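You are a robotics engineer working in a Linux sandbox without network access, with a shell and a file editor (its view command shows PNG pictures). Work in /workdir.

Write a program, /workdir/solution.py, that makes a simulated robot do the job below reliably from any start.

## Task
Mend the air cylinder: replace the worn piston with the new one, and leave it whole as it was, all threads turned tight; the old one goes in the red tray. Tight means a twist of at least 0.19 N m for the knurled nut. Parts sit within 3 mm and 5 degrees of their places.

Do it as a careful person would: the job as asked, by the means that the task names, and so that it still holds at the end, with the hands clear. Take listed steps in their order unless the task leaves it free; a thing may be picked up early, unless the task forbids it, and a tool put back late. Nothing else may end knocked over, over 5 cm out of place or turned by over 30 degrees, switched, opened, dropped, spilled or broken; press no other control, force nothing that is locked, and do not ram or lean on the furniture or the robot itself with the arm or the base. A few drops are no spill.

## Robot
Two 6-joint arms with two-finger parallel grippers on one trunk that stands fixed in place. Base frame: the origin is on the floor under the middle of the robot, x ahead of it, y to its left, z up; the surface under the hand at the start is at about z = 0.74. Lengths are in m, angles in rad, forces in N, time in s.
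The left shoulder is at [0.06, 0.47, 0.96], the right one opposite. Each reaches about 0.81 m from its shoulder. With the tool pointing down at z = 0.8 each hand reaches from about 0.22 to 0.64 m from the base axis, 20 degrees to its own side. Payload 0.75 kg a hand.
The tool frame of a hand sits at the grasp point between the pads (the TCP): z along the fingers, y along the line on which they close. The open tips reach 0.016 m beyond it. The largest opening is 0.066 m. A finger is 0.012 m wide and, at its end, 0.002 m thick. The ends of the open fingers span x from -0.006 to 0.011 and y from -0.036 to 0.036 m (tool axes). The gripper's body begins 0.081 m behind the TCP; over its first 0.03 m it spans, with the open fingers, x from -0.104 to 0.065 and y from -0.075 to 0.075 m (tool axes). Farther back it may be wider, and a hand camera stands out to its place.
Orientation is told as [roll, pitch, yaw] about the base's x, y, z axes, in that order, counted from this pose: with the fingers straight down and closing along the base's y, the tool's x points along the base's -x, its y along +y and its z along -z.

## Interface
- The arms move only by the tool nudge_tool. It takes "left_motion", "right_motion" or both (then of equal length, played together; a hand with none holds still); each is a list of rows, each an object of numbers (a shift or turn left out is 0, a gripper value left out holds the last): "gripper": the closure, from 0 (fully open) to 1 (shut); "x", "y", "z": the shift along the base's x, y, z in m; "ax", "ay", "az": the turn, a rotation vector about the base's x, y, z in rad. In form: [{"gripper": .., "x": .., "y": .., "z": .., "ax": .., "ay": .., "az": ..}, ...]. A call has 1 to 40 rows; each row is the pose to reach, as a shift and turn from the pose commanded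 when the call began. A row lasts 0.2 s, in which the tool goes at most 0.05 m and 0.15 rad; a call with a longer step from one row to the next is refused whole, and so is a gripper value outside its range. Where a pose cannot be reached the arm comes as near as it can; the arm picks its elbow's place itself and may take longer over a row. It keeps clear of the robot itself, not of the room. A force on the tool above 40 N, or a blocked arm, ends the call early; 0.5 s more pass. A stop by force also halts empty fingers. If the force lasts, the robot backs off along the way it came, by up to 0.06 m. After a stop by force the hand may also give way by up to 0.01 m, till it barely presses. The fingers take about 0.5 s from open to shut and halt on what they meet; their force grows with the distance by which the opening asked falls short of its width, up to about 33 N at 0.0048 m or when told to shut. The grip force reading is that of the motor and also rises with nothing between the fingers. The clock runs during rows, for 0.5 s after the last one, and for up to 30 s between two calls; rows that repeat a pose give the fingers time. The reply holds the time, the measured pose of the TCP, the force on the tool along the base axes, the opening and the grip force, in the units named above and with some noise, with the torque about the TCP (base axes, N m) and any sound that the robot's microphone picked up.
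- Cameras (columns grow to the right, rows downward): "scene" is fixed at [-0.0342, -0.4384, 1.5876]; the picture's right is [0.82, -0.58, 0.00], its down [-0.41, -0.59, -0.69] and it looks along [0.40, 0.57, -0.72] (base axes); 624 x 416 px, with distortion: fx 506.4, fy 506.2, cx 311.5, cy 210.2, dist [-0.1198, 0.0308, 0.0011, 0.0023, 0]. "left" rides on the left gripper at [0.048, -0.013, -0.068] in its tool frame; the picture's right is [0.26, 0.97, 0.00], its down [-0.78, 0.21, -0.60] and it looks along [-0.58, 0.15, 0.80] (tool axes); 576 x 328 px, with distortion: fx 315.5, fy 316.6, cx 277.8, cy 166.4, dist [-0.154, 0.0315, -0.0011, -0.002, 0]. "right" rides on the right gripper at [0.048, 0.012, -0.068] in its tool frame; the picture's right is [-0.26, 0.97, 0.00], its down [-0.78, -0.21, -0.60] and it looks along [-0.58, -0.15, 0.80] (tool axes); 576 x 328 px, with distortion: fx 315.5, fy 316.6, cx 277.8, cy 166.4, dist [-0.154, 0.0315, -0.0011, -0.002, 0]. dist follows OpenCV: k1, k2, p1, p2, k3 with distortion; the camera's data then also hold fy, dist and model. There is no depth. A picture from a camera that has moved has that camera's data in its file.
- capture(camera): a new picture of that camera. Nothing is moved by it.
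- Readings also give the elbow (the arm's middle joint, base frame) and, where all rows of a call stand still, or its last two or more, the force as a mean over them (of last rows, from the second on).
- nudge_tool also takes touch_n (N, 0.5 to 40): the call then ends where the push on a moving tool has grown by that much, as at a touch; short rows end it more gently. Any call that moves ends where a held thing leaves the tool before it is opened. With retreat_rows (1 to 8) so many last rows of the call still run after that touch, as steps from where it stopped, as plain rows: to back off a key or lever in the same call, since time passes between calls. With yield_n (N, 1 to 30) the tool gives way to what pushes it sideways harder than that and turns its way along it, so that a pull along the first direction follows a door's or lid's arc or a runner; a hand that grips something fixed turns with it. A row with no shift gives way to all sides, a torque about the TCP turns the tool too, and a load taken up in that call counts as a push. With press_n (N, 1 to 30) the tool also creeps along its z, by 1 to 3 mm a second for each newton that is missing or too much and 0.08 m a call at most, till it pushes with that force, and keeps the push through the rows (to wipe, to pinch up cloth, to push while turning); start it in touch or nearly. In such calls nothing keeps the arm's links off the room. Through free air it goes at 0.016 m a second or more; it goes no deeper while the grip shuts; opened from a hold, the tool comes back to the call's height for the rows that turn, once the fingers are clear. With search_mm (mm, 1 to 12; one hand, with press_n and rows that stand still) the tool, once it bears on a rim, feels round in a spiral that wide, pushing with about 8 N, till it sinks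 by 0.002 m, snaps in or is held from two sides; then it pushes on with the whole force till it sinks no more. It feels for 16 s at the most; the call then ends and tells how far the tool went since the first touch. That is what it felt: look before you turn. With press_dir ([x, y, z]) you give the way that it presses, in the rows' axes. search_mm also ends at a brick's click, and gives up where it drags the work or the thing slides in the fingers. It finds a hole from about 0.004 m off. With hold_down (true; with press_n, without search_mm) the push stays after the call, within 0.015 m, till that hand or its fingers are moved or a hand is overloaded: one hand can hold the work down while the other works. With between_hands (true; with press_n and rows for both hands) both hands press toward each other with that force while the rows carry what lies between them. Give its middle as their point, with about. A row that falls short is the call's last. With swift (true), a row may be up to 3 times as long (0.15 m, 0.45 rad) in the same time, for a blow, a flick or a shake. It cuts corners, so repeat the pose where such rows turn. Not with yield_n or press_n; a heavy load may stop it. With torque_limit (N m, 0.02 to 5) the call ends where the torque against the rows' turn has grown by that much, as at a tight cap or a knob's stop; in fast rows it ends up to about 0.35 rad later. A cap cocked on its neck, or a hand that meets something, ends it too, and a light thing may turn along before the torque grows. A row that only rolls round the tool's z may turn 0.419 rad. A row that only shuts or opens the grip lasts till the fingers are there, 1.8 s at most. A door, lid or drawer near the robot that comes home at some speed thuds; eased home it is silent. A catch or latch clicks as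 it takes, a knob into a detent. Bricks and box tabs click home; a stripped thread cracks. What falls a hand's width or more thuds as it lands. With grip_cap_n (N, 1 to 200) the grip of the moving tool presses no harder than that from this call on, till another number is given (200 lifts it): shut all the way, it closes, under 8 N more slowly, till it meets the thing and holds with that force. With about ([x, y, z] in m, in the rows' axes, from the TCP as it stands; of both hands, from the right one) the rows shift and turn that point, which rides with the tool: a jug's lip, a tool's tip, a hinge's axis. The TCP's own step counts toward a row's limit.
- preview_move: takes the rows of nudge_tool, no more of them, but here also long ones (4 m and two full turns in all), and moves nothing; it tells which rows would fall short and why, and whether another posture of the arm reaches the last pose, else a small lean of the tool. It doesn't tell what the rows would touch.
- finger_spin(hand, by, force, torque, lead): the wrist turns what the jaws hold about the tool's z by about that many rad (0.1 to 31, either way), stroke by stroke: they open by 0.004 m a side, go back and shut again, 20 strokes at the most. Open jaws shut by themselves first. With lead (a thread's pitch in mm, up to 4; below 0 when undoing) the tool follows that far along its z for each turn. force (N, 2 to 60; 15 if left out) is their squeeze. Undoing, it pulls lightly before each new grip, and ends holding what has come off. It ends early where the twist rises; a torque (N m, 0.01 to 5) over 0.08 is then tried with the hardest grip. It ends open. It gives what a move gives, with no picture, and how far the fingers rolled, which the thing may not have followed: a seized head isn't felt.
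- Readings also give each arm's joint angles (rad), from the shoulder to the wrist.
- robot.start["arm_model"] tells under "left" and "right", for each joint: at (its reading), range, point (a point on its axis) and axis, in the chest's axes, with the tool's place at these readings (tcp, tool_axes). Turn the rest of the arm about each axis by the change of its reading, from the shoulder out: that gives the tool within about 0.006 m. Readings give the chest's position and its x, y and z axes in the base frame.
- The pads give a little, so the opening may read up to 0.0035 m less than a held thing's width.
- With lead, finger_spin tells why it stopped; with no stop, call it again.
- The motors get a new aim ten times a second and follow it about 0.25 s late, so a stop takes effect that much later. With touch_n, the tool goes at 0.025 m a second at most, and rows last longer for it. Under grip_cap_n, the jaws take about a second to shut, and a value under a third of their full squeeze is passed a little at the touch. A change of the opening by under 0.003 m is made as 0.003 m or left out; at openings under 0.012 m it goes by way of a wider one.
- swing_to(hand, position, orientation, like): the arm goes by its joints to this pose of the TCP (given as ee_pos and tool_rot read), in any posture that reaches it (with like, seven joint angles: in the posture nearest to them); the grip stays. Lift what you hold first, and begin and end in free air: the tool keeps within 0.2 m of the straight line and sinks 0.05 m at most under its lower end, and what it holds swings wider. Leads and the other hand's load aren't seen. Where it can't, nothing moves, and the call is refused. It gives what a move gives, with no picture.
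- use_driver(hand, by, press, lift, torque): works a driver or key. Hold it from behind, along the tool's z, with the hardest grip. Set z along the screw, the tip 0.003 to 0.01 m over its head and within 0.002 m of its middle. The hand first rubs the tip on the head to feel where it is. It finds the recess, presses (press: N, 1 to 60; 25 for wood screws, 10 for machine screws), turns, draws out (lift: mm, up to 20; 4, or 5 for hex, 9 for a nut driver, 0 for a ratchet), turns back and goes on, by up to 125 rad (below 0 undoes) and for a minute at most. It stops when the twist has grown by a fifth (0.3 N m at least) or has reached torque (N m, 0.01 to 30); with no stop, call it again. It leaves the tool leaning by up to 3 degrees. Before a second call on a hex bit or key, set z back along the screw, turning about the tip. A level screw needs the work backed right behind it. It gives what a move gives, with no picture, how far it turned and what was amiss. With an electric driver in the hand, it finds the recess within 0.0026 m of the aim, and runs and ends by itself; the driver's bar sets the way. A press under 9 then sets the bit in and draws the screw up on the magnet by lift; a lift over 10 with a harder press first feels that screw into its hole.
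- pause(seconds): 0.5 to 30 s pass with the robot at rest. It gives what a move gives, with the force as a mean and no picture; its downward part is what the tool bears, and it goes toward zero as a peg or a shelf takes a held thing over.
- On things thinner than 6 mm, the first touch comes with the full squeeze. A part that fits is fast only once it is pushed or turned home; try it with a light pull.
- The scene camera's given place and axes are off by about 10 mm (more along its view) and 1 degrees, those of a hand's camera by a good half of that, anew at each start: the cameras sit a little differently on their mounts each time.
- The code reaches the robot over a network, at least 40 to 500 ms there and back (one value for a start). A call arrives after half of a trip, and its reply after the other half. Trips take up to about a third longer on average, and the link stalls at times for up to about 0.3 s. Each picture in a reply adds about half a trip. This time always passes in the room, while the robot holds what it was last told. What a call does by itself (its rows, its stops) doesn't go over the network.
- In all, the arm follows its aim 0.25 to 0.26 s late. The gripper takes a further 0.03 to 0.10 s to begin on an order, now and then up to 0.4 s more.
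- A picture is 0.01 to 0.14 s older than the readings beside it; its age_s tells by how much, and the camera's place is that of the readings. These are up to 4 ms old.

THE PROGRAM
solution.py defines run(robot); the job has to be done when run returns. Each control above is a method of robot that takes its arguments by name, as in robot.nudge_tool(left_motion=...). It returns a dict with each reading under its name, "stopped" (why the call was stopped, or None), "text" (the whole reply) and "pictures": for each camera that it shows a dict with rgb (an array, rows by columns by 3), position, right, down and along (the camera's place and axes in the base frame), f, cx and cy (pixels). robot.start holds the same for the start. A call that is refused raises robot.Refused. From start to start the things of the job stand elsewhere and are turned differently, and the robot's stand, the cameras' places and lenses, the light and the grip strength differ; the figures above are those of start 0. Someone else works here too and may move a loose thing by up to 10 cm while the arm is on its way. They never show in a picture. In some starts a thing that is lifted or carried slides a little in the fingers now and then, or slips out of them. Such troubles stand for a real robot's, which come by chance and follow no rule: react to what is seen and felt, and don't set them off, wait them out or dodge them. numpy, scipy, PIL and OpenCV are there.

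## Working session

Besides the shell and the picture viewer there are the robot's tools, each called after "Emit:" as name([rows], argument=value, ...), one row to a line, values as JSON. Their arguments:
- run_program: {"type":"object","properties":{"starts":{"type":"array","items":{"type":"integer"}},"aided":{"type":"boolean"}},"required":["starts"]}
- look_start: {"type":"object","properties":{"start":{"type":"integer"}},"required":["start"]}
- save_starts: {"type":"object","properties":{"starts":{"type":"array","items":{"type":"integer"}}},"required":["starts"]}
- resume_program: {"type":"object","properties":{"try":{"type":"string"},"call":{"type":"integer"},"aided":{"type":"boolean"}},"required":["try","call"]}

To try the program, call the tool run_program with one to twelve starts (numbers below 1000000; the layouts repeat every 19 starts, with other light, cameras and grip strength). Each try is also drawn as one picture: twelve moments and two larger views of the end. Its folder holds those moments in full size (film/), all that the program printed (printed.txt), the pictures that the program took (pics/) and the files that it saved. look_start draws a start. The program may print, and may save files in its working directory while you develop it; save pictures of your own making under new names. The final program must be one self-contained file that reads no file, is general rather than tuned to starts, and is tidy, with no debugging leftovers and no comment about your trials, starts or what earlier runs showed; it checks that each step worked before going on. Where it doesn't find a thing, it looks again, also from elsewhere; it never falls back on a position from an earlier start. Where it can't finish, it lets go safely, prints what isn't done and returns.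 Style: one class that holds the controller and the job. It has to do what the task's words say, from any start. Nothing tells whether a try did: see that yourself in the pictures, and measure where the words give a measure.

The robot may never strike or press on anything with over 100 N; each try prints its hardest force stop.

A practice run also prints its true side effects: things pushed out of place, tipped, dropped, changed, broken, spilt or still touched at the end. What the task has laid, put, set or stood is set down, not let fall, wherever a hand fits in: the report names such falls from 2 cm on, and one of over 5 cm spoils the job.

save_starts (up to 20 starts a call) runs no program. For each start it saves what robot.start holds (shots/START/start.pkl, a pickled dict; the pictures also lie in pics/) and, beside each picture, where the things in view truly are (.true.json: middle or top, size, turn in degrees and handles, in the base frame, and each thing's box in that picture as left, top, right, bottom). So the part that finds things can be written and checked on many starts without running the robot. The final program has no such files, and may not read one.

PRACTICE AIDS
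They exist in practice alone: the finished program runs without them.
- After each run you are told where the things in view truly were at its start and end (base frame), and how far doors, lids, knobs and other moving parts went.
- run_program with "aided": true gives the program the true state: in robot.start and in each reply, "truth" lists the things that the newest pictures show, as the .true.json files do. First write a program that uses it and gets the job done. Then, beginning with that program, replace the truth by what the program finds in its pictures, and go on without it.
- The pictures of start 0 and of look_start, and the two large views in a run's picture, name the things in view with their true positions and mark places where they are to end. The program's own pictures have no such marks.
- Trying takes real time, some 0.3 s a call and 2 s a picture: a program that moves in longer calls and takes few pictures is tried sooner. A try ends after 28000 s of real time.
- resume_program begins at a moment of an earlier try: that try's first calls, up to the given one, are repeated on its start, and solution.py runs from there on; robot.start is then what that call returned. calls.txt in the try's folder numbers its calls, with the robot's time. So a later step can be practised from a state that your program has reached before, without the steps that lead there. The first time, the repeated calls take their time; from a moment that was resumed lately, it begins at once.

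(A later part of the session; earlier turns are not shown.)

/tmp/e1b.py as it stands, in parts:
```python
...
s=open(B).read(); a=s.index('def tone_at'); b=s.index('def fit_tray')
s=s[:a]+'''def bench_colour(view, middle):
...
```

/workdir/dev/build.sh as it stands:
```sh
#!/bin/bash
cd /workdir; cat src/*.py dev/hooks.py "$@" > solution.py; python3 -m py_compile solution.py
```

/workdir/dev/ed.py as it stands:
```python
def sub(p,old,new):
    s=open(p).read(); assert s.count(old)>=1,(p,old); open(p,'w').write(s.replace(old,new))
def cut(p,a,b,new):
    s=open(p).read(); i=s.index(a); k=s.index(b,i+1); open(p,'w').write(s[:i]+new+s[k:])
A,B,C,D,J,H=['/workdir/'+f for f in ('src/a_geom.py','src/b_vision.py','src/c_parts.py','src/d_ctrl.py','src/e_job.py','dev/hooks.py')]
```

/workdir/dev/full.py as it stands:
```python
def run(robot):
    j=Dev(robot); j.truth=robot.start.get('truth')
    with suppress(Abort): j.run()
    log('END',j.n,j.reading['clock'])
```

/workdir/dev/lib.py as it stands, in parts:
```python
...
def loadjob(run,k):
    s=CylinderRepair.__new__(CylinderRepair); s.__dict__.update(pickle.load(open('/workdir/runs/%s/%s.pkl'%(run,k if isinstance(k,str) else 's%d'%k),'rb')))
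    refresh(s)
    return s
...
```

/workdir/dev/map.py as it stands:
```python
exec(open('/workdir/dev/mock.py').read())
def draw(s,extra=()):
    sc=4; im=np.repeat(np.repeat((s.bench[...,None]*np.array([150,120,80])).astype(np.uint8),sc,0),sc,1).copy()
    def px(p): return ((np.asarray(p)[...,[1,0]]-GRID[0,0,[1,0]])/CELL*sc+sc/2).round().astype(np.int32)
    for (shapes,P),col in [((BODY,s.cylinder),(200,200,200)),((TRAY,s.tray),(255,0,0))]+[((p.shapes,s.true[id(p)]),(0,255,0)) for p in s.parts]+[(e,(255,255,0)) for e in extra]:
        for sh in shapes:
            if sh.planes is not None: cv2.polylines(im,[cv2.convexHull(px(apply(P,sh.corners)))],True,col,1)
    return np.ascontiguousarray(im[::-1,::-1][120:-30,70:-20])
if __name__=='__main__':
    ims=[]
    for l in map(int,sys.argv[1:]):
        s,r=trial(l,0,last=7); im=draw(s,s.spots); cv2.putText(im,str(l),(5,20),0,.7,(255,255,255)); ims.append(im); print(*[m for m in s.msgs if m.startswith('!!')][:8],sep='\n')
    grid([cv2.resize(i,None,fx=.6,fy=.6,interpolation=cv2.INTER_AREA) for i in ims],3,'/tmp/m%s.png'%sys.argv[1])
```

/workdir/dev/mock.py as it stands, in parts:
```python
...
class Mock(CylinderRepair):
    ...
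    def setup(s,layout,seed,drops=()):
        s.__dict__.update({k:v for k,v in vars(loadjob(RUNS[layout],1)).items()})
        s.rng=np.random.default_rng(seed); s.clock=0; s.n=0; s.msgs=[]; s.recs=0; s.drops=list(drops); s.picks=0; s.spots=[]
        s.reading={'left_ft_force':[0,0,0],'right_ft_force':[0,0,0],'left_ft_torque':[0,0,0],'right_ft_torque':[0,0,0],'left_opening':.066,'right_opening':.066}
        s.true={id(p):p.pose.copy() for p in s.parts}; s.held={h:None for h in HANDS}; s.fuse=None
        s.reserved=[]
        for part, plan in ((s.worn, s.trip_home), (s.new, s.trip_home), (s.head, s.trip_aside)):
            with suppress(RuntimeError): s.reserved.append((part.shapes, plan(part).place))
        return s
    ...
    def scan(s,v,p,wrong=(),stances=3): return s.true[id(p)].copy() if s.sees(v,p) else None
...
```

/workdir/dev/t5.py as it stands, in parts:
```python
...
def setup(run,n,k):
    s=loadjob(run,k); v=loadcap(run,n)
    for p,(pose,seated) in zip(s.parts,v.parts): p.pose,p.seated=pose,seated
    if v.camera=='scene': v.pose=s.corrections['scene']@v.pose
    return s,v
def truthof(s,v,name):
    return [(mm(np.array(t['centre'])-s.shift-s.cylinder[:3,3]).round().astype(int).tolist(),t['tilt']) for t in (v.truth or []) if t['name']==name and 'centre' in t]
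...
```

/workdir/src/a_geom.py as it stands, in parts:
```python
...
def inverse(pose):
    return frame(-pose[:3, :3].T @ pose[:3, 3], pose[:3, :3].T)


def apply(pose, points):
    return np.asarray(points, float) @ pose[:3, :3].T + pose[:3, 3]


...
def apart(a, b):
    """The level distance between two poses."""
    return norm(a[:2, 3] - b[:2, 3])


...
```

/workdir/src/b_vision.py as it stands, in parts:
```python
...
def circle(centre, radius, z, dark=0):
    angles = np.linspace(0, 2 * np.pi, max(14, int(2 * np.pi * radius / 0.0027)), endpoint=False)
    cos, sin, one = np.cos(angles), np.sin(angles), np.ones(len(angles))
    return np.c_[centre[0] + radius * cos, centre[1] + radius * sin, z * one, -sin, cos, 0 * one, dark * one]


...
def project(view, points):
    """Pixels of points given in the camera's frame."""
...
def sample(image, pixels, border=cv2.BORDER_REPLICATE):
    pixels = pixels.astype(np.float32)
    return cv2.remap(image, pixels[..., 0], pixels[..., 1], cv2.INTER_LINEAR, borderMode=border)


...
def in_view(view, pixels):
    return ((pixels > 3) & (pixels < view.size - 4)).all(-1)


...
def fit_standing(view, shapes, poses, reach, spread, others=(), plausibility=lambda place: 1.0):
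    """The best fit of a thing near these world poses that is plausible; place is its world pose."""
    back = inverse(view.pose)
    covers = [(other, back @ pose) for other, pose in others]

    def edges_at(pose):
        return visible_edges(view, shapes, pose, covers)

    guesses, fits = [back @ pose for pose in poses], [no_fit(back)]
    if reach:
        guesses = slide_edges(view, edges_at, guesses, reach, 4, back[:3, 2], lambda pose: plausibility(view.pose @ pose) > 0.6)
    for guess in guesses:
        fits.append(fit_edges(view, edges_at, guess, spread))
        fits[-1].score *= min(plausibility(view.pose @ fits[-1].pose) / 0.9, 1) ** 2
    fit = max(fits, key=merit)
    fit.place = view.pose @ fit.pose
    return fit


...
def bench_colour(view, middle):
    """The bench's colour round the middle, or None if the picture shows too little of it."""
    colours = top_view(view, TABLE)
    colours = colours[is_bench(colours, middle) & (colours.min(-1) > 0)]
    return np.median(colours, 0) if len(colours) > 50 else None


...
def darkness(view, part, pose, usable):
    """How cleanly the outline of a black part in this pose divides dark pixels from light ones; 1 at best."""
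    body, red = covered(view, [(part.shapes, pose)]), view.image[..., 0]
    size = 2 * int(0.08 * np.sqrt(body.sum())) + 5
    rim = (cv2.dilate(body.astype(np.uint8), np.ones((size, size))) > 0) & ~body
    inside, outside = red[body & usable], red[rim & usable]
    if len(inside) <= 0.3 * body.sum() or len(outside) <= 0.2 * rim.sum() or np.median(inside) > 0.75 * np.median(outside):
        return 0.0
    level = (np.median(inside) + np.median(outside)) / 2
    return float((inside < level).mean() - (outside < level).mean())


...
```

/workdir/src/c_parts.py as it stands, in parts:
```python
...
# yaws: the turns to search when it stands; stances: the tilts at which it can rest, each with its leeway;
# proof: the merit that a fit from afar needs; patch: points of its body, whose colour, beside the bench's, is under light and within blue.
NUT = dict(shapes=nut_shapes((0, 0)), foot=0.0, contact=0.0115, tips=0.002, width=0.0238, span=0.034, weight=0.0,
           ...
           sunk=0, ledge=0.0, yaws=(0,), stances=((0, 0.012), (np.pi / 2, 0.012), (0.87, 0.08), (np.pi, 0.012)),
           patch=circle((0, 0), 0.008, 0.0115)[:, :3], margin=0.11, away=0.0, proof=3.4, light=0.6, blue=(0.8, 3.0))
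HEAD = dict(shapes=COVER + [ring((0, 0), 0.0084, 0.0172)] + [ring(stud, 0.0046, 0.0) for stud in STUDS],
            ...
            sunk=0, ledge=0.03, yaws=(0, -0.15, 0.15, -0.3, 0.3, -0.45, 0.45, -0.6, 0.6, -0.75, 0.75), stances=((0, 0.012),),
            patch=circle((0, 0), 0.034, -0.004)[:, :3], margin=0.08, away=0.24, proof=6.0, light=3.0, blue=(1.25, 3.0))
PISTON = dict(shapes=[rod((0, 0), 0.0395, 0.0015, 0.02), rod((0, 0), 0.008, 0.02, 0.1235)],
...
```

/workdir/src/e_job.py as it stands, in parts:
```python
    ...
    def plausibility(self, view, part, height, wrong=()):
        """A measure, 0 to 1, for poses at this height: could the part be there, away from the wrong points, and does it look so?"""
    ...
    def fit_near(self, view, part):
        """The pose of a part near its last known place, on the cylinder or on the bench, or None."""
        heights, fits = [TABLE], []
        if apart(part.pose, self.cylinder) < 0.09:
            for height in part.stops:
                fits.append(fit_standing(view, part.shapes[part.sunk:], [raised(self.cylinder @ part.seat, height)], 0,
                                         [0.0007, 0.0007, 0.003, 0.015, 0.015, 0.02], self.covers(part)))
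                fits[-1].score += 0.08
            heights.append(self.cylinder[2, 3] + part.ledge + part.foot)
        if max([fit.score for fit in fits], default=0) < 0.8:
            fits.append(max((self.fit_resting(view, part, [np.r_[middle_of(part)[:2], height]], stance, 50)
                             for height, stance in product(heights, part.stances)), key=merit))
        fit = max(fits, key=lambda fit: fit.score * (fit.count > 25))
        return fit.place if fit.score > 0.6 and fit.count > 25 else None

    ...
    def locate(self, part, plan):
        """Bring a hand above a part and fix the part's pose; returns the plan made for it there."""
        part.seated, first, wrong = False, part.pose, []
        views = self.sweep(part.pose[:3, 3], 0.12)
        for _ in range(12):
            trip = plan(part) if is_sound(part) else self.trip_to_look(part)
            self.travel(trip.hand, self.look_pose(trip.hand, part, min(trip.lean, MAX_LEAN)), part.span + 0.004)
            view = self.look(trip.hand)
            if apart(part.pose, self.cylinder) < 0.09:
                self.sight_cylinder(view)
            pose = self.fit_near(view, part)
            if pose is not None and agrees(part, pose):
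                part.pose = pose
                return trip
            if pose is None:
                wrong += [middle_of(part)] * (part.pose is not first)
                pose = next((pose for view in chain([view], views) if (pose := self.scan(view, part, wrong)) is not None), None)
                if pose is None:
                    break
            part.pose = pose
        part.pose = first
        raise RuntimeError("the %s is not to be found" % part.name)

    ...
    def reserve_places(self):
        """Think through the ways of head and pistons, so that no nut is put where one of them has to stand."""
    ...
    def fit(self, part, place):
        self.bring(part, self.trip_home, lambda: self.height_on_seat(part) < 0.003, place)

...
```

View /tmp/m.png

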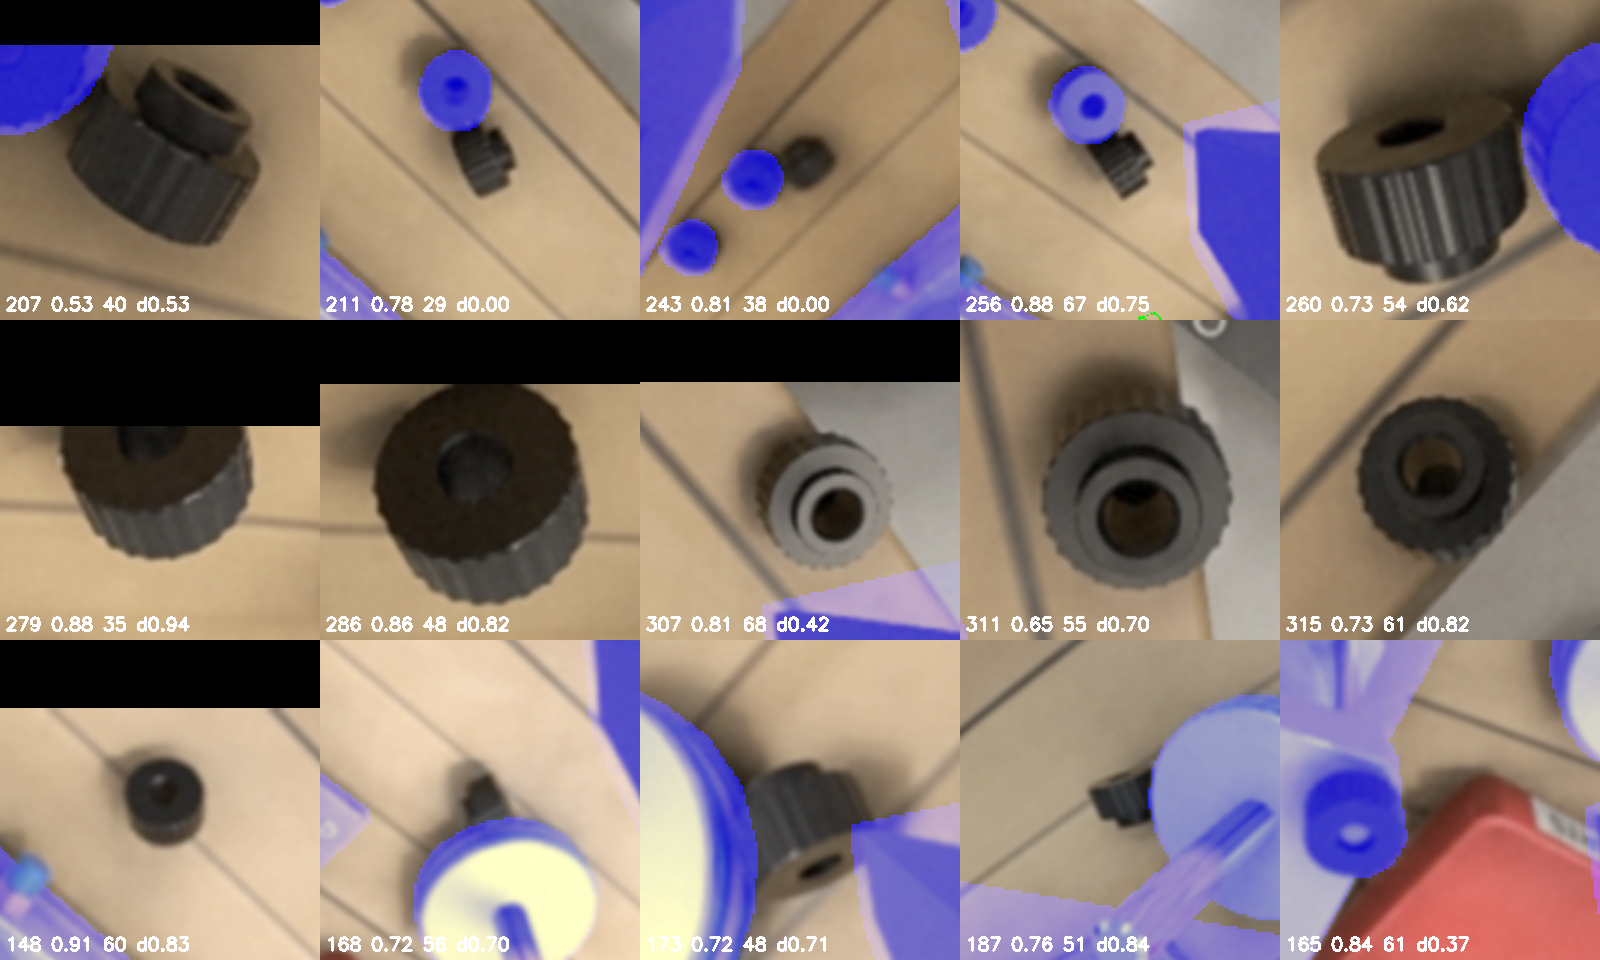

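```bash
cd /workdir; python3 - <<'EOF'
exec(open('dev/ed.py').read())
sub(B,"""        fits[-1].score *= min(plausibility(view.pose @ fits[-1].pose) / 0.9, 1) ** 2
""","""        fits[-1].score *= np.interp(plausibility(view.pose @ fits[-1].pose), (0.4, 0.55, 0.8), (0, 0.85, 1))
""")
sub(B,"plausibility(view.pose @ pose) > 0.6)","plausibility(view.pose @ pose) > 0.5)")
sub(B,"    level = (np.median(inside) + np.median(outside)) / 2\n","    level = 0.58 * np.median(inside) + 0.42 * np.median(outside)\n")
sub(J,"return fit.place if fit.score > 0.6 and fit.count > 25 else None","return fit.place if fit.score > (0.56 if part.dropped else 0.6) and fit.count > 25 else None")
sub(J,"""                if pose is None:
                    break
            part.pose = pose""","""                if pose is None:
                    break
                part.dropped |= part.name == "nut"
            part.pose = pose""")
sub(C,"""          patch=circle((0, 0), 0.008, 0.0115)[:, :3], margin=0.11, away=0.0, proof=3.4, light=0.6, blue=(0.8, 3.0))""","""          margin=0.11, away=0.0)""")
sub(C," proof=6.0,","")
sub(C,"# proof: the merit that a fit from afar needs; patch:","# margin: the distance to keep from the bench's edge; away: that from the cylinder, when it is put aside;\n# patch:")
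EOF
python3 dev/t5.py | cut -c1-200 | grep -B1 near | grep -v "^--" | paste - - | sed 's/belief.*truth/truth/; s/scan.*near//' | cut -c1-220
```

```text
027_start10 207 right truth [([-129, 25, -86], 90)]  0.9s [(np.float64(0.36), 24, 0.67), (np.float64(0.47), 41, 0.55), (np.float64(0.43), 27, 0.74), (np.float64(0.18), 16, 0.68)] None
027_start10 211 right truth [([-129, 25, -86], 90)]  0.6s [(np.float64(0.52), 23, 0.67), (np.float64(0.39), 34, 0.58), (np.float64(0.6), 41, 0.73), (np.float64(0.51), 43, 0.75)] ([-127, 25, -87], 50)
027_start10 213 left truth [([-129, 25, -86], 90)]  0.5s [(np.float64(0.44), 35, 0.68), (np.float64(0.59), 46, 0.57), (np.float64(0.47), 32, 0.68), (np.float64(0.44), 30, 0.63)] ([-145, -21, -85], 90)
027_start10 217 right truth [([-129, 25, -86], 90)]  0.5s [(np.float64(0.16), 11, 0.5), (0.0, 0, 0.0), (0.0, 0, 0.0), (0.0, 0, 0.0)] None
027_start10 227 right truth [([-129, 25, -86], 90)]  0.5s [(np.float64(0.36), 31, 0.54), (np.float64(0.37), 32, 0.59), (np.float64(0.49), 33, 0.58), (0.0, 0, 0.0)] None
027_start10 238 left truth [([-129, 25, -86], 90)]  0.5s [(0.0, 0, 0.0), (0.0, 0, 0.0), (np.float64(0.11), 18, 0.46), (0.0, 0, 0.0)] None
027_start10 243 left truth [([-129, 25, -86], 90)]  0.5s [(np.float64(0.32), 33, 0.52), (np.float64(0.62), 46, 0.8), (np.float64(0.6), 37, 0.81), (np.float64(0.24), 32, 0.51)] ([-124, 25, -86], 90)
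027_start10 250 right truth [([-129, 25, -86], 90)]  0.5s [(np.float64(0.46), 29, 0.71), (np.float64(0.53), 40, 0.7), (np.float64(0.58), 40, 0.68), (np.float64(0.54), 33, 0.66)] ([-127, 25, -87], 48)
027_start10 253 right truth [([-129, 25, -86], 90)]  0.5s [(np.float64(0.54), 33, 0.71), (np.float64(0.74), 49, 0.73), (np.float64(0.58), 37, 0.68), (np.float64(0.58), 48, 0.74)] ([-131, 21, -86], 90)
027_start10 256 right truth [([-129, 25, -86], 90)]  0.5s [(np.float64(0.58), 28, 0.69), (np.float64(0.88), 64, 0.8), (np.float64(0.56), 39, 0.7), (np.float64(0.55), 47, 0.71)] ([-130, 26, -86], 90)
027_start10 260 right truth [([-129, 25, -86], 90)]  0.5s [(np.float64(0.38), 25, 0.68), (np.float64(0.67), 55, 0.63), (np.float64(0.45), 32, 0.7), (np.float64(0.26), 28, 0.54)] ([-129, 25, -86], 90)
027_start10 279 right truth [([-127, 63, -86], 90), ([-137, 1, -86], 90)]  0.5s [(np.float64(0.41), 11, 0.87), (np.float64(0.88), 35, 0.94), (np.float64(0.62), 21, 0.89), (np.float64(0.36), 22, 0.73)] ([-128, 62, -86], 9
027_start10 286 right truth [([-126, 62, -86], 90), ([-137, 1, -86], 90)]  0.5s [(np.float64(0.3), 20, 0.68), (np.float64(0.86), 48, 0.84), (np.float64(0.6), 30, 0.81), (np.float64(0.19), 17, 0.59)] ([-125, 62, -85], 90)
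027_start10 307 right truth [([-167, 94, -90], 180), ([-137, 1, -86], 90)]  0.5s [(np.float64(0.47), 32, 0.66), (np.float64(0.4), 34, 0.61), (np.float64(0.46), 36, 0.69), (np.float64(0.38), 35, 0.64)] None
027_start10 311 right truth [([-167, 94, -90], 180), ([-137, 1, -86], 90)]  0.6s [(np.float64(0.6), 38, 0.73), (np.float64(0.39), 32, 0.63), (np.float64(0.6), 37, 0.8), (np.float64(0.61), 54, 0.71)] ([-167, 94, -89], 180
027_start10 315 right truth [([-167, 94, -90], 180), ([-137, 1, -86], 90)]  0.6s [(np.float64(0.57), 35, 0.85), (np.float64(0.44), 38, 0.67), (np.float64(0.65), 41, 0.87), (np.float64(0.75), 62, 0.87)] ([-166, 94, -90], 
027_start15 148 right truth [([-106, 18, -87], 45)]  0.5s [(np.float64(0.58), 36, 0.85), (np.float64(0.55), 47, 0.66), (np.float64(0.91), 59, 0.83), (np.float64(0.48), 40, 0.87)] ([-105, 19, -88], 49)
027_start15 165 right truth [([-94, 104, -86], 90)]  0.4s [(0.0, 0, 0.0), (0.0, 0, 0.0), (np.float64(0.18), 24, 0.49), (0.0, 0, 0.0)] None
027_start15 168 right truth [([-94, 104, -86], 90)]  0.5s [(np.float64(0.46), 31, 0.7), (np.float64(0.71), 58, 0.73), (np.float64(0.51), 37, 0.69), (0.0, 0, 0.0)] ([-94, 104, -86], 90)
027_start15 170 left truth [([-94, 104, -86], 90)]  0.5s [(np.float64(0.56), 29, 0.83), (np.float64(0.78), 43, 0.84), (np.float64(0.85), 39, 0.83), (np.float64(0.58), 35, 0.86)] ([-92, 108, -88], 49)
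027_start15 173 right truth [([-94, 104, -86], 90)]  0.5s [(np.float64(0.35), 22, 0.63), (np.float64(0.68), 48, 0.71), (np.float64(0.4), 26, 0.68), (np.float64(0.24), 21, 0.6)] ([-95, 106, -86], 90)
027_start15 187 left truth [([-94, 104, -86], 90)]  0.5s [(np.float64(0.6), 30, 0.71), (np.float64(0.77), 49, 0.85), (np.float64(0.61), 36, 0.72), (np.float64(0.44), 30, 0.54)] ([-92, 106, -86], 90)
```

```bash
cd /workdir; cat > /tmp/d.py <<'EOF'
exec(open('/workdir/dev/t5.py').read())
import re
for l,run in sorted((k,v) for k,v in {0:'027_start0',1:'027_start1',2:'027_start2',3:'027_start3',4:'027_start4',5:'026_start5',7:'027_start7',10:'027_start10',11:'027_start11',13:'027_start13',15:'027_start15',17:'027_start17',18:'027_start18'}.items()):
    s0=loadjob(run,1); n1=s0.n; out=[]
    for n in range(n1-2,n1+1):
        try: s,v=setup(run,n,1)
        except IndexError: continue
        if v.camera!='scene': v.pose=s.corrections[v.camera]@v.pose
        s.new.pose=None; FITS.clear(); r=s.scan(v,s.new,stances=1)
        b=bench_colour(v,s.cylinder[:3,3]); px=project(v,apply(inverse(v.pose)@s0.new.pose,s.new.patch)); ok=in_view(v,px)
        c=np.median(sample(v.image,px[None])[0],0)/b if b is not None and ok.any() else np.ones(3)*np.nan
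        out.append('%s %s %.2f/%d blue %.2f'%(v.camera[0],None if r is None else '%.0f'%(1e3*apart(r,s0.new.pose)),FITS[0][0],FITS[0][1],c[2]/c[0]))
    print(l,' | '.join(out))
EOF
python3 /tmp/d.py > /tmp/b.txt 2>&1 &
python3 - <<'EOF'
exec(open('/workdir/dev/ed.py').read())
M='/workdir/dev/mock.py'
cut(M,"        for part, plan in ((s.worn","        return s\n","        s.reserve_places()\n")
EOF
python3 dev/map.py 4 7 3 0 1 18 2>&1 | cut -c1-170; wait; cat /tmp/b.txt
```

```text
== layout 4 seed 0 drops () ok clock 1243 picks 12 cpu 29

== layout 7 seed 0 drops () ok clock 1240 picks 12 cpu 26

== layout 3 seed 0 drops () ok clock 1272 picks 12 cpu 27

== layout 0 seed 0 drops () ok clock 1237 picks 12 cpu 23

== layout 1 seed 0 drops () ok clock 1302 picks 14 cpu 26

== layout 18 seed 0 drops () ok clock 1298 picks 14 cpu 28

0 s 0 0.77/186 blue 1.58 | l None 0.41/99 blue nan | r None 0.45/110 blue 1.55
1 s 0 0.90/218 blue 1.59 | l 5 0.90/162 blue 1.62 | r None 0.42/100 blue 1.44
2 s None 0.45/110 blue 1.15 | l 0 0.86/200 blue 1.63 | r 3 0.75/180 blue 1.52
3 s 0 0.94/226 blue 1.59 | l None 0.49/105 blue nan | r None 0.40/97 blue 1.80
4 s 0 0.95/233 blue 1.59 | l 5 0.88/125 blue 1.58 | r None 0.48/116 blue 1.41
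5 s 1 0.82/198 blue 1.57 | l 10 0.96/168 blue 1.73 | r None 0.73/61 blue 1.58
7 s 0 0.68/163 blue 1.59 | l 9 0.89/119 blue 1.58 | r None 0.32/77 blue 1.45
10 s 0 0.91/220 blue 1.57 | l 12 0.90/188 blue 1.58 | r None 0.47/71 blue 1.70
11 s 0 0.96/230 blue 1.59 | l None 0.22/21 blue 1.58 | r None 0.53/19 blue 1.43
13 s 0 0.95/228 blue 1.58 | l 2 0.94/189 blue 1.58 | r None 0.72/28 blue 1.39
15 s None 0.32/78 blue 1.54 | l 0 0.89/169 blue 1.61 | r None 0.33/54 blue 1.54
17 s 0 0.89/215 blue 1.60 | l 9 0.85/186 blue 1.57 | r 2 0.90/217 blue 1.50
18 s 0 0.96/233 blue 1.59 | l 10 0.78/139 blue 1.53 | r 7 0.95/229 blue 1.59
```

View /tmp/m4.png

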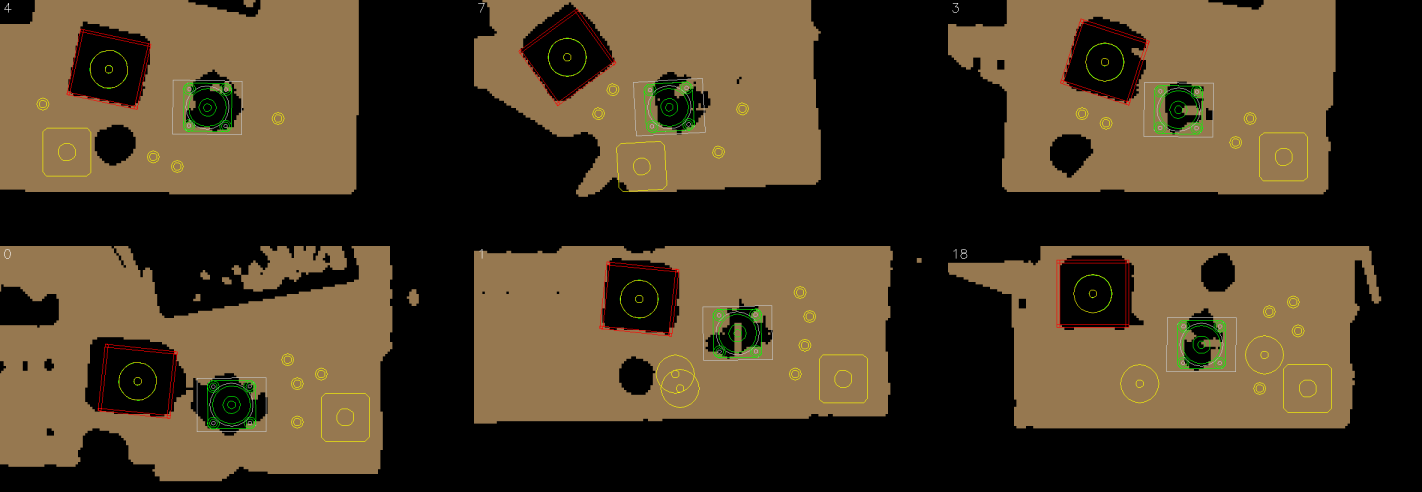

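```bash
cd /workdir; dev/build.sh dev/full.py; python3 - <<'EOF'
import ast,builtins,sys
src=open('/workdir/solution.py').read(); t=ast.parse(src)
defined=set(dir(builtins))
for n in ast.walk(t):
    if isinstance(n,(ast.FunctionDef,ast.ClassDef)): defined.add(n.name)
    elif isinstance(n,ast.arg): defined.add(n.arg)
    elif isinstance(n,ast.Name) and isinstance(n.ctx,ast.Store): defined.add(n.id)
    elif isinstance(n,ast.alias): defined.add((n.asname or n.name).split('.')[0])
    elif isinstance(n,ast.ExceptHandler) and n.name: defined.add(n.name)
print({n.id for n in ast.walk(t) if isinstance(n,ast.Name) and n.id not in defined})
EOF
grep -n "\.radius\|proof\|bench_edge" src/*.py | grep -v solid
```

```text
set()
```

Emit:
run_program(starts=[6,8,9,12,14,16,0,1,4,7,18,10], aided=true)

```text
start 6: the program ran to its end; ended at 1744 s after 837 calls; force stops 0; side effects: none; picture: runs/030_start6/film.png
truly, at the start (base frame, m): new piston middle [0.332, 0.175, 0.802], turned -71.0 degrees; cylinder head middle [0.426, -0.01, 0.839], turned -90.0 degrees; knurled nut middle [0.388, 0.028, 0.846], turned -90.0 degrees; knurled nut middle [0.464, 0.028, 0.846], turned -90.0 degrees; knurled nut middle [0.388, -0.048, 0.846], turned -90.0 degrees; knurled nut middle [0.464, -0.048, 0.846], turned -90.0 degrees; worn piston middle [0.426, -0.01, 0.832], turned -90.0 degrees; red tray top [0.489, 0.154, 0.744], turned -92.0 degrees; red tray middle [0.489, 0.154, 0.755], turned -92.0 degrees; black lead middle [0.388, 0.39, 0.743]; black plug middle [0.512, 0.365, 0.746], turned -90.0 degrees; black plug middle [0.512, 0.415, 0.746], turned -90.0 degrees
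truly, at the end (base frame, m): new piston middle [0.426, -0.01, 0.832], turned -74.0 degrees; cylinder head middle [0.426, -0.009, 0.839], turned -90.0 degrees; knurled nut middle [0.388, 0.028, 0.846], turned -146.0 degrees; knurled nut middle [0.464, 0.028, 0.846], turned 104.0 degrees; knurled nut middle [0.388, -0.048, 0.846], turned 175.0 degrees; knurled nut middle [0.464, -0.048, 0.846], turned 20.0 degrees; worn piston middle [0.492, 0.155, 0.806], turned -73.0 degrees; red tray top [0.489, 0.154, 0.744], turned -92.0 degrees; black lead middle [0.388, 0.39, 0.743]; black lead middle [0.388, 0.49, 0.743]; black plug middle [0.512, 0.415, 0.746], turned -90.0 degrees; black plug middle [0.512, 0.465, 0.746], turned -90.0 degrees; black plug middle [0.512, 0.365, 0.746], turned -90.0 degrees; black plug middle [0.512, 0.515, 0.746], turned -90.0 degrees; black plug middle [0.512, 0.564, 0.746], turned -90.0 degrees
The cylinder is mended.

start 8: the program ran to its end; ended at 1747 s after 876 calls; force stops 0; side effects: none; picture: runs/030_start8/film.png
truly, at the start (base frame, m): new piston middle [0.332, 0.173, 0.802], turned 116.0 degrees; cylinder head middle [0.426, -0.06, 0.839], turned -90.0 degrees; knurled nut middle [0.388, -0.022, 0.846], turned -90.0 degrees; knurled nut middle [0.464, -0.022, 0.846], turned -90.0 degrees; knurled nut middle [0.388, -0.098, 0.846], turned -90.0 degrees; knurled nut middle [0.464, -0.098, 0.846], turned -90.0 degrees; worn piston middle [0.426, -0.06, 0.832], turned -90.0 degrees; red tray top [0.495, 0.106, 0.744], turned -105.0 degrees; red tray middle [0.495, 0.106, 0.755], turned -105.0 degrees; black lead middle [0.388, 0.34, 0.743]; black plug middle [0.512, 0.315, 0.746], turned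 -90.0 degrees; black plug middle [0.512, 0.365, 0.746], turned -90.0 degrees; black lead middle [0.388, 0.44, 0.743]; black plug middle [0.512, 0.415, 0.746], turned -90.0 degrees
truly, at the end (base frame, m): new piston middle [0.426, -0.06, 0.832], turned 89.0 degrees; cylinder head middle [0.427, -0.06, 0.839], turned -90.0 degrees; knurled nut middle [0.388, -0.022, 0.846], turned -106.0 degrees; knurled nut middle [0.464, -0.022, 0.846], turned 93.0 degrees; knurled nut middle [0.388, -0.098, 0.846], turned -110.0 degrees; knurled nut middle [0.464, -0.098, 0.846], turned -23.0 degrees; worn piston middle [0.497, 0.106, 0.806], turned -56.0 degrees; red tray top [0.495, 0.106, 0.744], turned -105.0 degrees; black lead middle [0.388, 0.44, 0.743]; black lead middle [0.388, 0.34, 0.743]; black plug middle [0.512, 0.465, 0.746], turned -90.0 degrees; black plug middle [0.512, 0.415, 0.746], turned -90.0 degrees; black plug middle [0.512, 0.514, 0.746], turned -90.0 degrees; black plug middle [0.512, 0.365, 0.746], turned -90.0 degrees; black plug middle [0.512, 0.315, 0.746], turned -90.0 degrees
The cylinder is mended.

start 9: the program ran to its end; ended at 1606 s after 824 calls; force stops 0; side effects: none; picture: runs/030_start9/film.png
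truly, at the start (base frame, m): new piston middle [0.337, 0.173, 0.802], turned -174.0 degrees; cylinder head middle [0.426, -0.06, 0.839], turned -90.0 degrees; knurled nut middle [0.388, -0.022, 0.846], turned -90.0 degrees; knurled nut middle [0.464, -0.022, 0.846], turned -90.0 degrees; knurled nut middle [0.388, -0.098, 0.846], turned -90.0 degrees; knurled nut middle [0.464, -0.098, 0.846], turned -90.0 degrees; worn piston middle [0.426, -0.06, 0.832], turned -90.0 degrees; red tray top [0.495, 0.14, 0.744], turned -118.0 degrees; red tray middle [0.495, 0.14, 0.755], turned -118.0 degrees; black lead middle [0.388, 0.34, 0.743]
truly, at the end (base frame, m): new piston middle [0.426, -0.06, 0.832], turned 157.0 degrees; cylinder head middle [0.426, -0.059, 0.839], turned -90.0 degrees; knurled nut middle [0.388, -0.022, 0.846], turned -122.0 degrees; knurled nut middle [0.464, -0.022, 0.846], turned -103.0 degrees; knurled nut middle [0.388, -0.098, 0.846], turned -38.0 degrees; knurled nut middle [0.464, -0.098, 0.846], turned 101.0 degrees; worn piston middle [0.5, 0.136, 0.806], turned -60.0 degrees; black lead middle [0.388, 0.34, 0.743]
The cylinder is mended.

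start 12: the program ran to its end; ended at 1639 s after 741 calls; force stops 0; side effects: none; picture: runs/030_start12/film.png
truly, at the start (base frame, m): new piston middle [0.39, 0.05, 0.802], turned -52.0 degrees; cylinder head middle [0.476, -0.11, 0.839], turned -90.0 degrees; knurled nut middle [0.438, -0.072, 0.846], turned -90.0 degrees; knurled nut middle [0.438, -0.148, 0.846], turned -90.0 degrees; knurled nut middle [0.514, -0.148, 0.846], turned -90.0 degrees; worn piston middle [0.476, -0.11, 0.832], turned -90.0 degrees; red tray top [0.534, 0.056, 0.744], turned -89.0 degrees; red tray middle [0.534, 0.056, 0.755], turned -89.0 degrees; black lead middle [0.438, 0.29, 0.743]; black plug middle [0.562, 0.265, 0.746], turned -90.0 degrees; black plug middle [0.562, 0.315, 0.746], turned -90.0 degrees; black lead middle [0.438, 0.39, 0.743]
truly, at the end (base frame, m): new piston middle [0.476, -0.11, 0.832], turned -74.0 degrees; cylinder head middle [0.477, -0.109, 0.839], turned -90.0 degrees; knurled nut middle [0.438, -0.072, 0.846], turned -93.0 degrees; knurled nut middle [0.514, -0.072, 0.846], turned 13.0 degrees; knurled nut middle [0.438, -0.148, 0.846], turned -117.0 degrees; knurled nut middle [0.514, -0.148, 0.846], turned -58.0 degrees; worn piston middle [0.534, 0.053, 0.806], turned -83.0 degrees; red tray top [0.534, 0.056, 0.744], turned -89.0 degrees; black lead middle [0.438, 0.39, 0.743]; black lead middle [0.438, 0.29, 0.743]; black plug middle [0.562, 0.415, 0.746], turned -90.0 degrees; black plug middle [0.562, 0.365, 0.746], turned -90.0 degrees; black plug middle [0.562, 0.315, 0.746], turned -90.0 degrees; black plug middle [0.562, 0.265, 0.746], turned -90.0 degrees
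The cylinder is mended.

start 14: the program ran to its end; ended at 2522 s after 514 calls; force stops 0; side effects: none; picture: runs/030_start14/film.png
truly, at the start (base frame, m): new piston middle [0.335, 0.098, 0.802], turned -177.0 degrees; cylinder head middle [0.426, -0.11, 0.839], turned -90.0 degrees; knurled nut middle [0.388, -0.072, 0.846], turned -90.0 degrees; knurled nut middle [0.464, -0.072, 0.846], turned -90.0 degrees; knurled nut middle [0.388, -0.148, 0.846], turned -90.0 degrees; knurled nut middle [0.464, -0.148, 0.846], turned -90.0 degrees; worn piston middle [0.426, -0.11, 0.832], turned -90.0 degrees; red tray top [0.494, 0.057, 0.744], turned -89.0 degrees; red tray middle [0.494, 0.057, 0.755], turned -89.0 degrees; black lead middle [0.388, 0.29, 0.743]
truly, at the end (base frame, m): new piston middle [0.335, 0.098, 0.802], turned -177.0 degrees; cylinder head middle [0.33, -0.327, 0.757], turned -106.0 degrees; knurled nut middle [0.469, -0.25, 0.749], turned -129.0 degrees; knurled nut middle [0.339, -0.227, 0.749], turned -130.0 degrees; knurled nut middle [0.41, -0.248, 0.749], turned -138.0 degrees; knurled nut middle [0.519, -0.23, 0.749], turned -106.0 degrees; worn piston middle [0.5, 0.048, 0.806], turned -86.0 degrees; red tray top [0.494, 0.057, 0.744], turned -89.0 degrees; black plug middle [0.512, 0.265, 0.746], turned -90.0 degrees; black plug middle [0.512, 0.315, 0.746], turned -90.0 degrees; black lead middle [0.388, 0.29, 0.743]; black plug middle [0.512, 0.365, 0.746], turned -90.0 degrees; red tray middle [0.494, 0.057, 0.755], turned -89.0 degrees; black plug middle [0.512, 0.415, 0.746], turned -90.0 degrees; black lead middle [0.388, 0.39, 0.743]; black plug middle [0.512, 0.464, 0.746], turned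 -90.0 degrees

start 16: the program ran to its end; ended at 1966 s after 848 calls; force stops 0; side effects: none; picture: runs/030_start16/film.png
truly, at the start (base frame, m): new piston middle [0.346, 0.168, 0.802], turned 25.0 degrees; cylinder head middle [0.426, -0.01, 0.839], turned -90.0 degrees; knurled nut middle [0.388, 0.028, 0.846], turned -90.0 degrees; knurled nut middle [0.464, 0.028, 0.846], turned -90.0 degrees; knurled nut middle [0.388, -0.048, 0.846], turned -90.0 degrees; knurled nut middle [0.464, -0.048, 0.846], turned -90.0 degrees; worn piston middle [0.426, -0.01, 0.832], turned -90.0 degrees; red tray top [0.506, 0.171, 0.744], turned -97.0 degrees; red tray middle [0.506, 0.171, 0.755], turned -97.0 degrees; black lead middle [0.388, 0.39, 0.743]; black plug middle [0.512, 0.365, 0.746], turned -90.0 degrees; cylinder leaflet middle [0.749, -0.062, 0.873], turned -97.0 degrees
truly, at the end (base frame, m): new piston middle [0.426, -0.01, 0.832], turned 22.0 degrees; cylinder head middle [0.426, -0.011, 0.839], turned -90.0 degrees; knurled nut middle [0.388, 0.028, 0.846], turned -117.0 degrees; knurled nut middle [0.464, 0.028, 0.846], turned -107.0 degrees; knurled nut middle [0.388, -0.048, 0.846], turned 167.0 degrees; knurled nut middle [0.464, -0.048, 0.846], turned -117.0 degrees; worn piston middle [0.512, 0.17, 0.806], turned -71.0 degrees; red tray top [0.506, 0.171, 0.744], turned -97.0 degrees; black lead middle [0.388, 0.49, 0.743]; black lead middle [0.388, 0.39, 0.743]; black plug middle [0.512, 0.465, 0.746], turned -90.0 degrees; black plug middle [0.512, 0.415, 0.746], turned -90.0 degrees; black plug middle [0.512, 0.515, 0.746], turned -90.0 degrees; black plug middle [0.512, 0.365, 0.746], turned -90.0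 degrees; black plug middle [0.512, 0.564, 0.746], turned -90.0 degrees
The cylinder is mended.

start 0: the program ran to its end; ended at 1707 s after 822 calls; force stops 0; side effects: none; picture: runs/030_start0/film.png
truly, at the start (base frame, m): new piston middle [0.231, 0.255, 0.802], turned -117.0 degrees; cylinder head middle [0.326, -0.01, 0.839], turned -90.0 degrees; knurled nut middle [0.288, 0.028, 0.846], turned -90.0 degrees; knurled nut middle [0.364, 0.028, 0.846], turned -90.0 degrees; knurled nut middle [0.288, -0.048, 0.846], turned -90.0 degrees; knurled nut middle [0.364, -0.048, 0.846], turned -90.0 degrees; worn piston middle [0.326, -0.01, 0.832], turned -90.0 degrees; red tray top [0.376, 0.187, 0.744], turned -95.0 degrees; red tray middle [0.376, 0.187, 0.755], turned -95.0 degrees; cylinder leaflet middle [0.635, -0.053, 0.873], turned -79.0 degrees; black plug middle [0.412, 0.365, 0.746], turned -90.0 degrees; black lead middle [0.288, 0.39, 0.743]; black plug middle [0.412, 0.415, 0.746], turned -90.0 degrees; black plug middle [0.412, 0.465, 0.746], turned -90.0 degrees; black lead middle [0.288, 0.49, 0.743]; black plug middle [0.412, 0.515, 0.746], turned -90.0 degrees
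truly, at the end (base frame, m): new piston middle [0.326, -0.01, 0.832], turned -127.0 degrees; cylinder head middle [0.326, -0.009, 0.839], turned -90.0 degrees; knurled nut middle [0.288, 0.028, 0.846], turned 0.0 degrees; knurled nut middle [0.364, 0.028, 0.846], turned -126.0 degrees; knurled nut middle [0.288, -0.048, 0.846], turned -94.0 degrees; knurled nut middle [0.364, -0.048, 0.846], turned -177.0 degrees; worn piston middle [0.379, 0.187, 0.806], turned -70.0 degrees; red tray top [0.376, 0.187, 0.744], turned -95.0 degrees; black lead middle [0.288, 0.39, 0.743]; black lead middle [0.288, 0.49, 0.743]; black plug middle [0.412, 0.415, 0.746], turned -90.0 degrees; black plug middle [0.412, 0.465, 0.746], turned -90.0 degrees; black plug middle [0.412, 0.365, 0.746], turned -90.0 degrees; black plug middle [0.412, 0.515, 0.746], turned -90.0 degrees; black plug middle [0.412, 0.564, 0.746], turned -90.0 degrees; red tray middle [0.376, 0.187, 0.755], turned -95.0 degrees
The cylinder is mended.

start 1: the program ran to its end; ended at 2380 s after 1115 calls; force stops 1, the hardest at 45 N; side effects: none; picture: runs/030_start1/film.png
truly, at the start (base frame, m): new piston middle [0.387, 0.104, 0.802], turned -128.0 degrees; cylinder head middle [0.476, -0.11, 0.839], turned -90.0 degrees; knurled nut middle [0.438, -0.072, 0.846], turned -90.0 degrees; knurled nut middle [0.514, -0.072, 0.846], turned -90.0 degrees; knurled nut middle [0.438, -0.148, 0.846], turned -90.0 degrees; knurled nut middle [0.514, -0.148, 0.846], turned -90.0 degrees; worn piston middle [0.476, -0.11, 0.832], turned -90.0 degrees; red tray top [0.547, 0.096, 0.744], turned -96.0 degrees; black lead middle [0.438, 0.29, 0.743]; red tray middle [0.547, 0.096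, 0.755], turned -96.0 degrees
truly, at the end (base frame, m): new piston middle [0.476, -0.11, 0.832], turned -151.0 degrees; cylinder head middle [0.476, -0.111, 0.839], turned -90.0 degrees; knurled nut middle [0.438, -0.072, 0.846], turned -109.0 degrees; knurled nut middle [0.514, -0.072, 0.846], turned -141.0 degrees; knurled nut middle [0.438, -0.148, 0.846], turned 132.0 degrees; knurled nut middle [0.514, -0.148, 0.846], turned -51.0 degrees; worn piston middle [0.548, 0.096, 0.806], turned -55.0 degrees; red tray top [0.547, 0.095, 0.744], turned -96.0 degrees; black lead middle [0.438, 0.39, 0.743]; black lead middle [0.438, 0.29, 0.743]; black plug middle [0.562, 0.415, 0.746], turned -90.0 degrees; black plug middle [0.562, 0.464, 0.746], turned -90.0 degrees; black plug middle [0.562, 0.365, 0.746], turned -90.0 degrees; black plug middle [0.562, 0.315, 0.746], turned -90.0 degrees; black plug middle [0.562, 0.265, 0.746], turned -90.0 degrees
The cylinder is mended.

start 4: the program ran to its end; ended at 1933 s after 795 calls; force stops 0; side effects: none; picture: runs/030_start4/film.png
truly, at the start (base frame, m): new piston middle [0.347, 0.23, 0.802], turned 67.0 degrees; cylinder head middle [0.426, 0.04, 0.839], turned -90.0 degrees; knurled nut middle [0.388, 0.078, 0.846], turned -90.0 degrees; knurled nut middle [0.464, 0.078, 0.846], turned -90.0 degrees; knurled nut middle [0.388, 0.002, 0.846], turned -90.0 degrees; knurled nut middle [0.464, 0.002, 0.846], turned -90.0 degrees; worn piston middle [0.426, 0.04, 0.832], turned -90.0 degrees; red tray top [0.505, 0.247, 0.744], turned -102.0 degrees; red tray middle [0.505, 0.247, 0.755], turned -102.0 degrees; black lead middle [0.388, 0.44, 0.743]; black plug middle [0.512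, 0.415, 0.746], turned -90.0 degrees; black plug middle [0.512, 0.465, 0.746], turned -90.0 degrees; black lead middle [0.388, 0.54, 0.743]; black plug middle [0.512, 0.515, 0.746], turned -90.0 degrees; black plug middle [0.512, 0.565, 0.746], turned -90.0 degrees; cylinder leaflet middle [0.75, 0.124, 0.873], turned -104.0 degrees
truly, at the end (base frame, m): new piston middle [0.426, 0.04, 0.832], turned 57.0 degrees; cylinder head middle [0.426, 0.04, 0.839], turned -90.0 degrees; knurled nut middle [0.388, 0.078, 0.846], turned -171.0 degrees; knurled nut middle [0.464, 0.078, 0.846], turned 41.0 degrees; knurled nut middle [0.388, 0.002, 0.846], turned -117.0 degrees; knurled nut middle [0.464, 0.002, 0.846], turned -134.0 degrees; worn piston middle [0.508, 0.246, 0.806], turned -67.0 degrees; red tray top [0.505, 0.247, 0.744], turned -102.0 degrees; black lead middle [0.388, 0.44, 0.743]; black lead middle [0.388, 0.54, 0.743]; black plug middle [0.512, 0.465, 0.746], turned -90.0 degrees; black plug middle [0.512, 0.415, 0.746], turned -90.0 degrees; black plug middle [0.512, 0.515, 0.746], turned -90.0 degrees; black plug middle [0.512, 0.565, 0.746], turned -90.0 degrees; black plug middle [0.512, 0.614, 0.746], turned -90.0 degrees; red tray middle [0.505, 0.247, 0.755], turned -102.0 degrees
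The cylinder is mended.

start 7: the program ran to its end; ended at 1859 s after 803 calls; force stops 0; side effects: none; picture: runs/030_start7/film.png
truly, at the start (base frame, m): new piston middle [0.336, 0.238, 0.802], turned 59.0 degrees; cylinder head middle [0.426, 0.04, 0.839], turned -90.0 degrees; knurled nut middle [0.388, 0.078, 0.846], turned -90.0 degrees; knurled nut middle [0.464, 0.078, 0.846], turned -90.0 degrees; knurled nut middle [0.388, 0.002, 0.846], turned -90.0 degrees; knurled nut middle [0.464, 0.002, 0.846], turned -90.0 degrees; worn piston middle [0.426, 0.04, 0.832], turned -90.0 degrees; red tray top [0.542, 0.246, 0.744], turned -58.0 degrees; black lead middle [0.388, 0.44, 0.743]; black plug middle [0.512, 0.415, 0.746], turned -90.0 degrees; red tray middle [0.542, 0.246, 0.755], turned -58.0 degrees; black plug middle [0.512, 0.465, 0.746], turned -90.0 degrees; black lead middle [0.388, 0.54, 0.743]; black plug middle [0.512, 0.515, 0.746], turned -90.0 degrees
truly, at the end (base frame, m): new piston middle [0.426, 0.04, 0.832], turned 49.0 degrees; cylinder head middle [0.426, 0.039, 0.839], turned -90.0 degrees; knurled nut middle [0.388, 0.078, 0.846], turned 35.0 degrees; knurled nut middle [0.388, 0.002, 0.846], turned -135.0 degrees; knurled nut middle [0.464, 0.002, 0.846], turned -164.0 degrees; worn piston middle [0.542, 0.247, 0.806], turned -65.0 degrees; red tray top [0.542, 0.246, 0.744], turned -58.0 degrees; black lead middle [0.388, 0.44, 0.743]; black lead middle [0.388, 0.54, 0.743]; black plug middle [0.512, 0.415, 0.746], turned -90.0 degrees; black plug middle [0.512, 0.465, 0.746], turned -90.0 degrees; black plug middle [0.512, 0.515, 0.746], turned -90.0 degrees; black plug middle [0.512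, 0.565, 0.746], turned -90.0 degrees; black plug middle [0.512, 0.614, 0.746], turned -90.0 degrees; red tray middle [0.542, 0.246, 0.755], turned -58.0 degrees
The cylinder is mended.

start 18: the program ran to its end; ended at 2145 s after 1040 calls; force stops 0; side effects: none; picture: runs/030_start18/film.png
truly, at the start (base frame, m): new piston middle [0.573, -0.095, 0.802], turned 171.0 degrees; cylinder head middle [0.426, -0.06, 0.839], turned -90.0 degrees; knurled nut middle [0.388, -0.022, 0.846], turned -90.0 degrees; knurled nut middle [0.464, -0.022, 0.846], turned -90.0 degrees; knurled nut middle [0.388, -0.098, 0.846], turned -90.0 degrees; knurled nut middle [0.464, -0.098, 0.846], turned -90.0 degrees; worn piston middle [0.426, -0.06, 0.832], turned -90.0 degrees; red tray top [0.529, 0.162, 0.744], turned -92.0 degrees; red tray middle [0.529, 0.162, 0.755], turned -92.0 degrees; black lead middle [0.388, 0.34, 0.743]; black plug middle [0.512, 0.315, 0.746], turned -90.0 degrees; black plug middle [0.512, 0.365, 0.746], turned -90.0 degrees; black lead middle [0.388, 0.44, 0.743]
truly, at the end (base frame, m): new piston middle [0.426, -0.06, 0.832], turned -170.0 degrees; cylinder head middle [0.427, -0.059, 0.839], turned -90.0 degrees; knurled nut middle [0.388, -0.022, 0.846], turned 138.0 degrees; knurled nut middle [0.464, -0.022, 0.846], turned -121.0 degrees; knurled nut middle [0.388, -0.098, 0.846], turned -139.0 degrees; knurled nut middle [0.464, -0.098, 0.846], turned -84.0 degrees; worn piston middle [0.53, 0.163, 0.806], turned -55.0 degrees; red tray top [0.529, 0.162, 0.744], turned -92.0 degrees; black lead middle [0.388, 0.44, 0.743]; black lead middle [0.388, 0.34, 0.743]; black plug middle [0.512, 0.465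, 0.746], turned -90.0 degrees; black plug middle [0.512, 0.415, 0.746], turned -90.0 degrees; black plug middle [0.512, 0.514, 0.746], turned -90.0 degrees; black plug middle [0.512, 0.365, 0.746], turned -90.0 degrees; black plug middle [0.512, 0.315, 0.746], turned -90.0 degrees
The cylinder is mended.

start 10: the program ran to its end; ended at 1500 s after 772 calls; force stops 0; side effects: none; picture: runs/030_start10/film.png
truly, at the start (base frame, m): new piston middle [0.323, 0.053, 0.802], turned 16.0 degrees; cylinder head middle [0.426, -0.11, 0.839], turned -90.0 degrees; knurled nut middle [0.388, -0.072, 0.846], turned -90.0 degrees; knurled nut middle [0.464, -0.072, 0.846], turned -90.0 degrees; knurled nut middle [0.388, -0.148, 0.846], turned -90.0 degrees; knurled nut middle [0.464, -0.148, 0.846], turned -90.0 degrees; worn piston middle [0.426, -0.11, 0.832], turned -90.0 degrees; red tray top [0.496, 0.083, 0.744], turned -69.0 degrees; red tray middle [0.496, 0.083, 0.755], turned -69.0 degrees; black lead middle [0.388, 0.29, 0.743]; black plug middle [0.512, 0.265, 0.746], turned -90.0 degrees; black lead middle [0.388, 0.39, 0.743]
truly, at the end (base frame, m): new piston middle [0.426, -0.11, 0.832], turned 0.0 degrees; cylinder head middle [0.426, -0.109, 0.839], turned -90.0 degrees; knurled nut middle [0.388, -0.072, 0.846], turned -110.0 degrees; knurled nut middle [0.464, -0.072, 0.846], turned -110.0 degrees; knurled nut middle [0.388, -0.148, 0.846], turned -117.0 degrees; knurled nut middle [0.464, -0.148, 0.846], turned -115.0 degrees; worn piston middle [0.495, 0.086, 0.806], turned -83.0 degrees; red tray top [0.496, 0.083, 0.744], turned -69.0 degrees; black lead middle [0.388, 0.29, 0.743]; black plug middle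 [0.512, 0.315, 0.746], turned -90.0 degrees; black plug middle [0.512, 0.265, 0.746], turned -90.0 degrees
The cylinder is mended.
```

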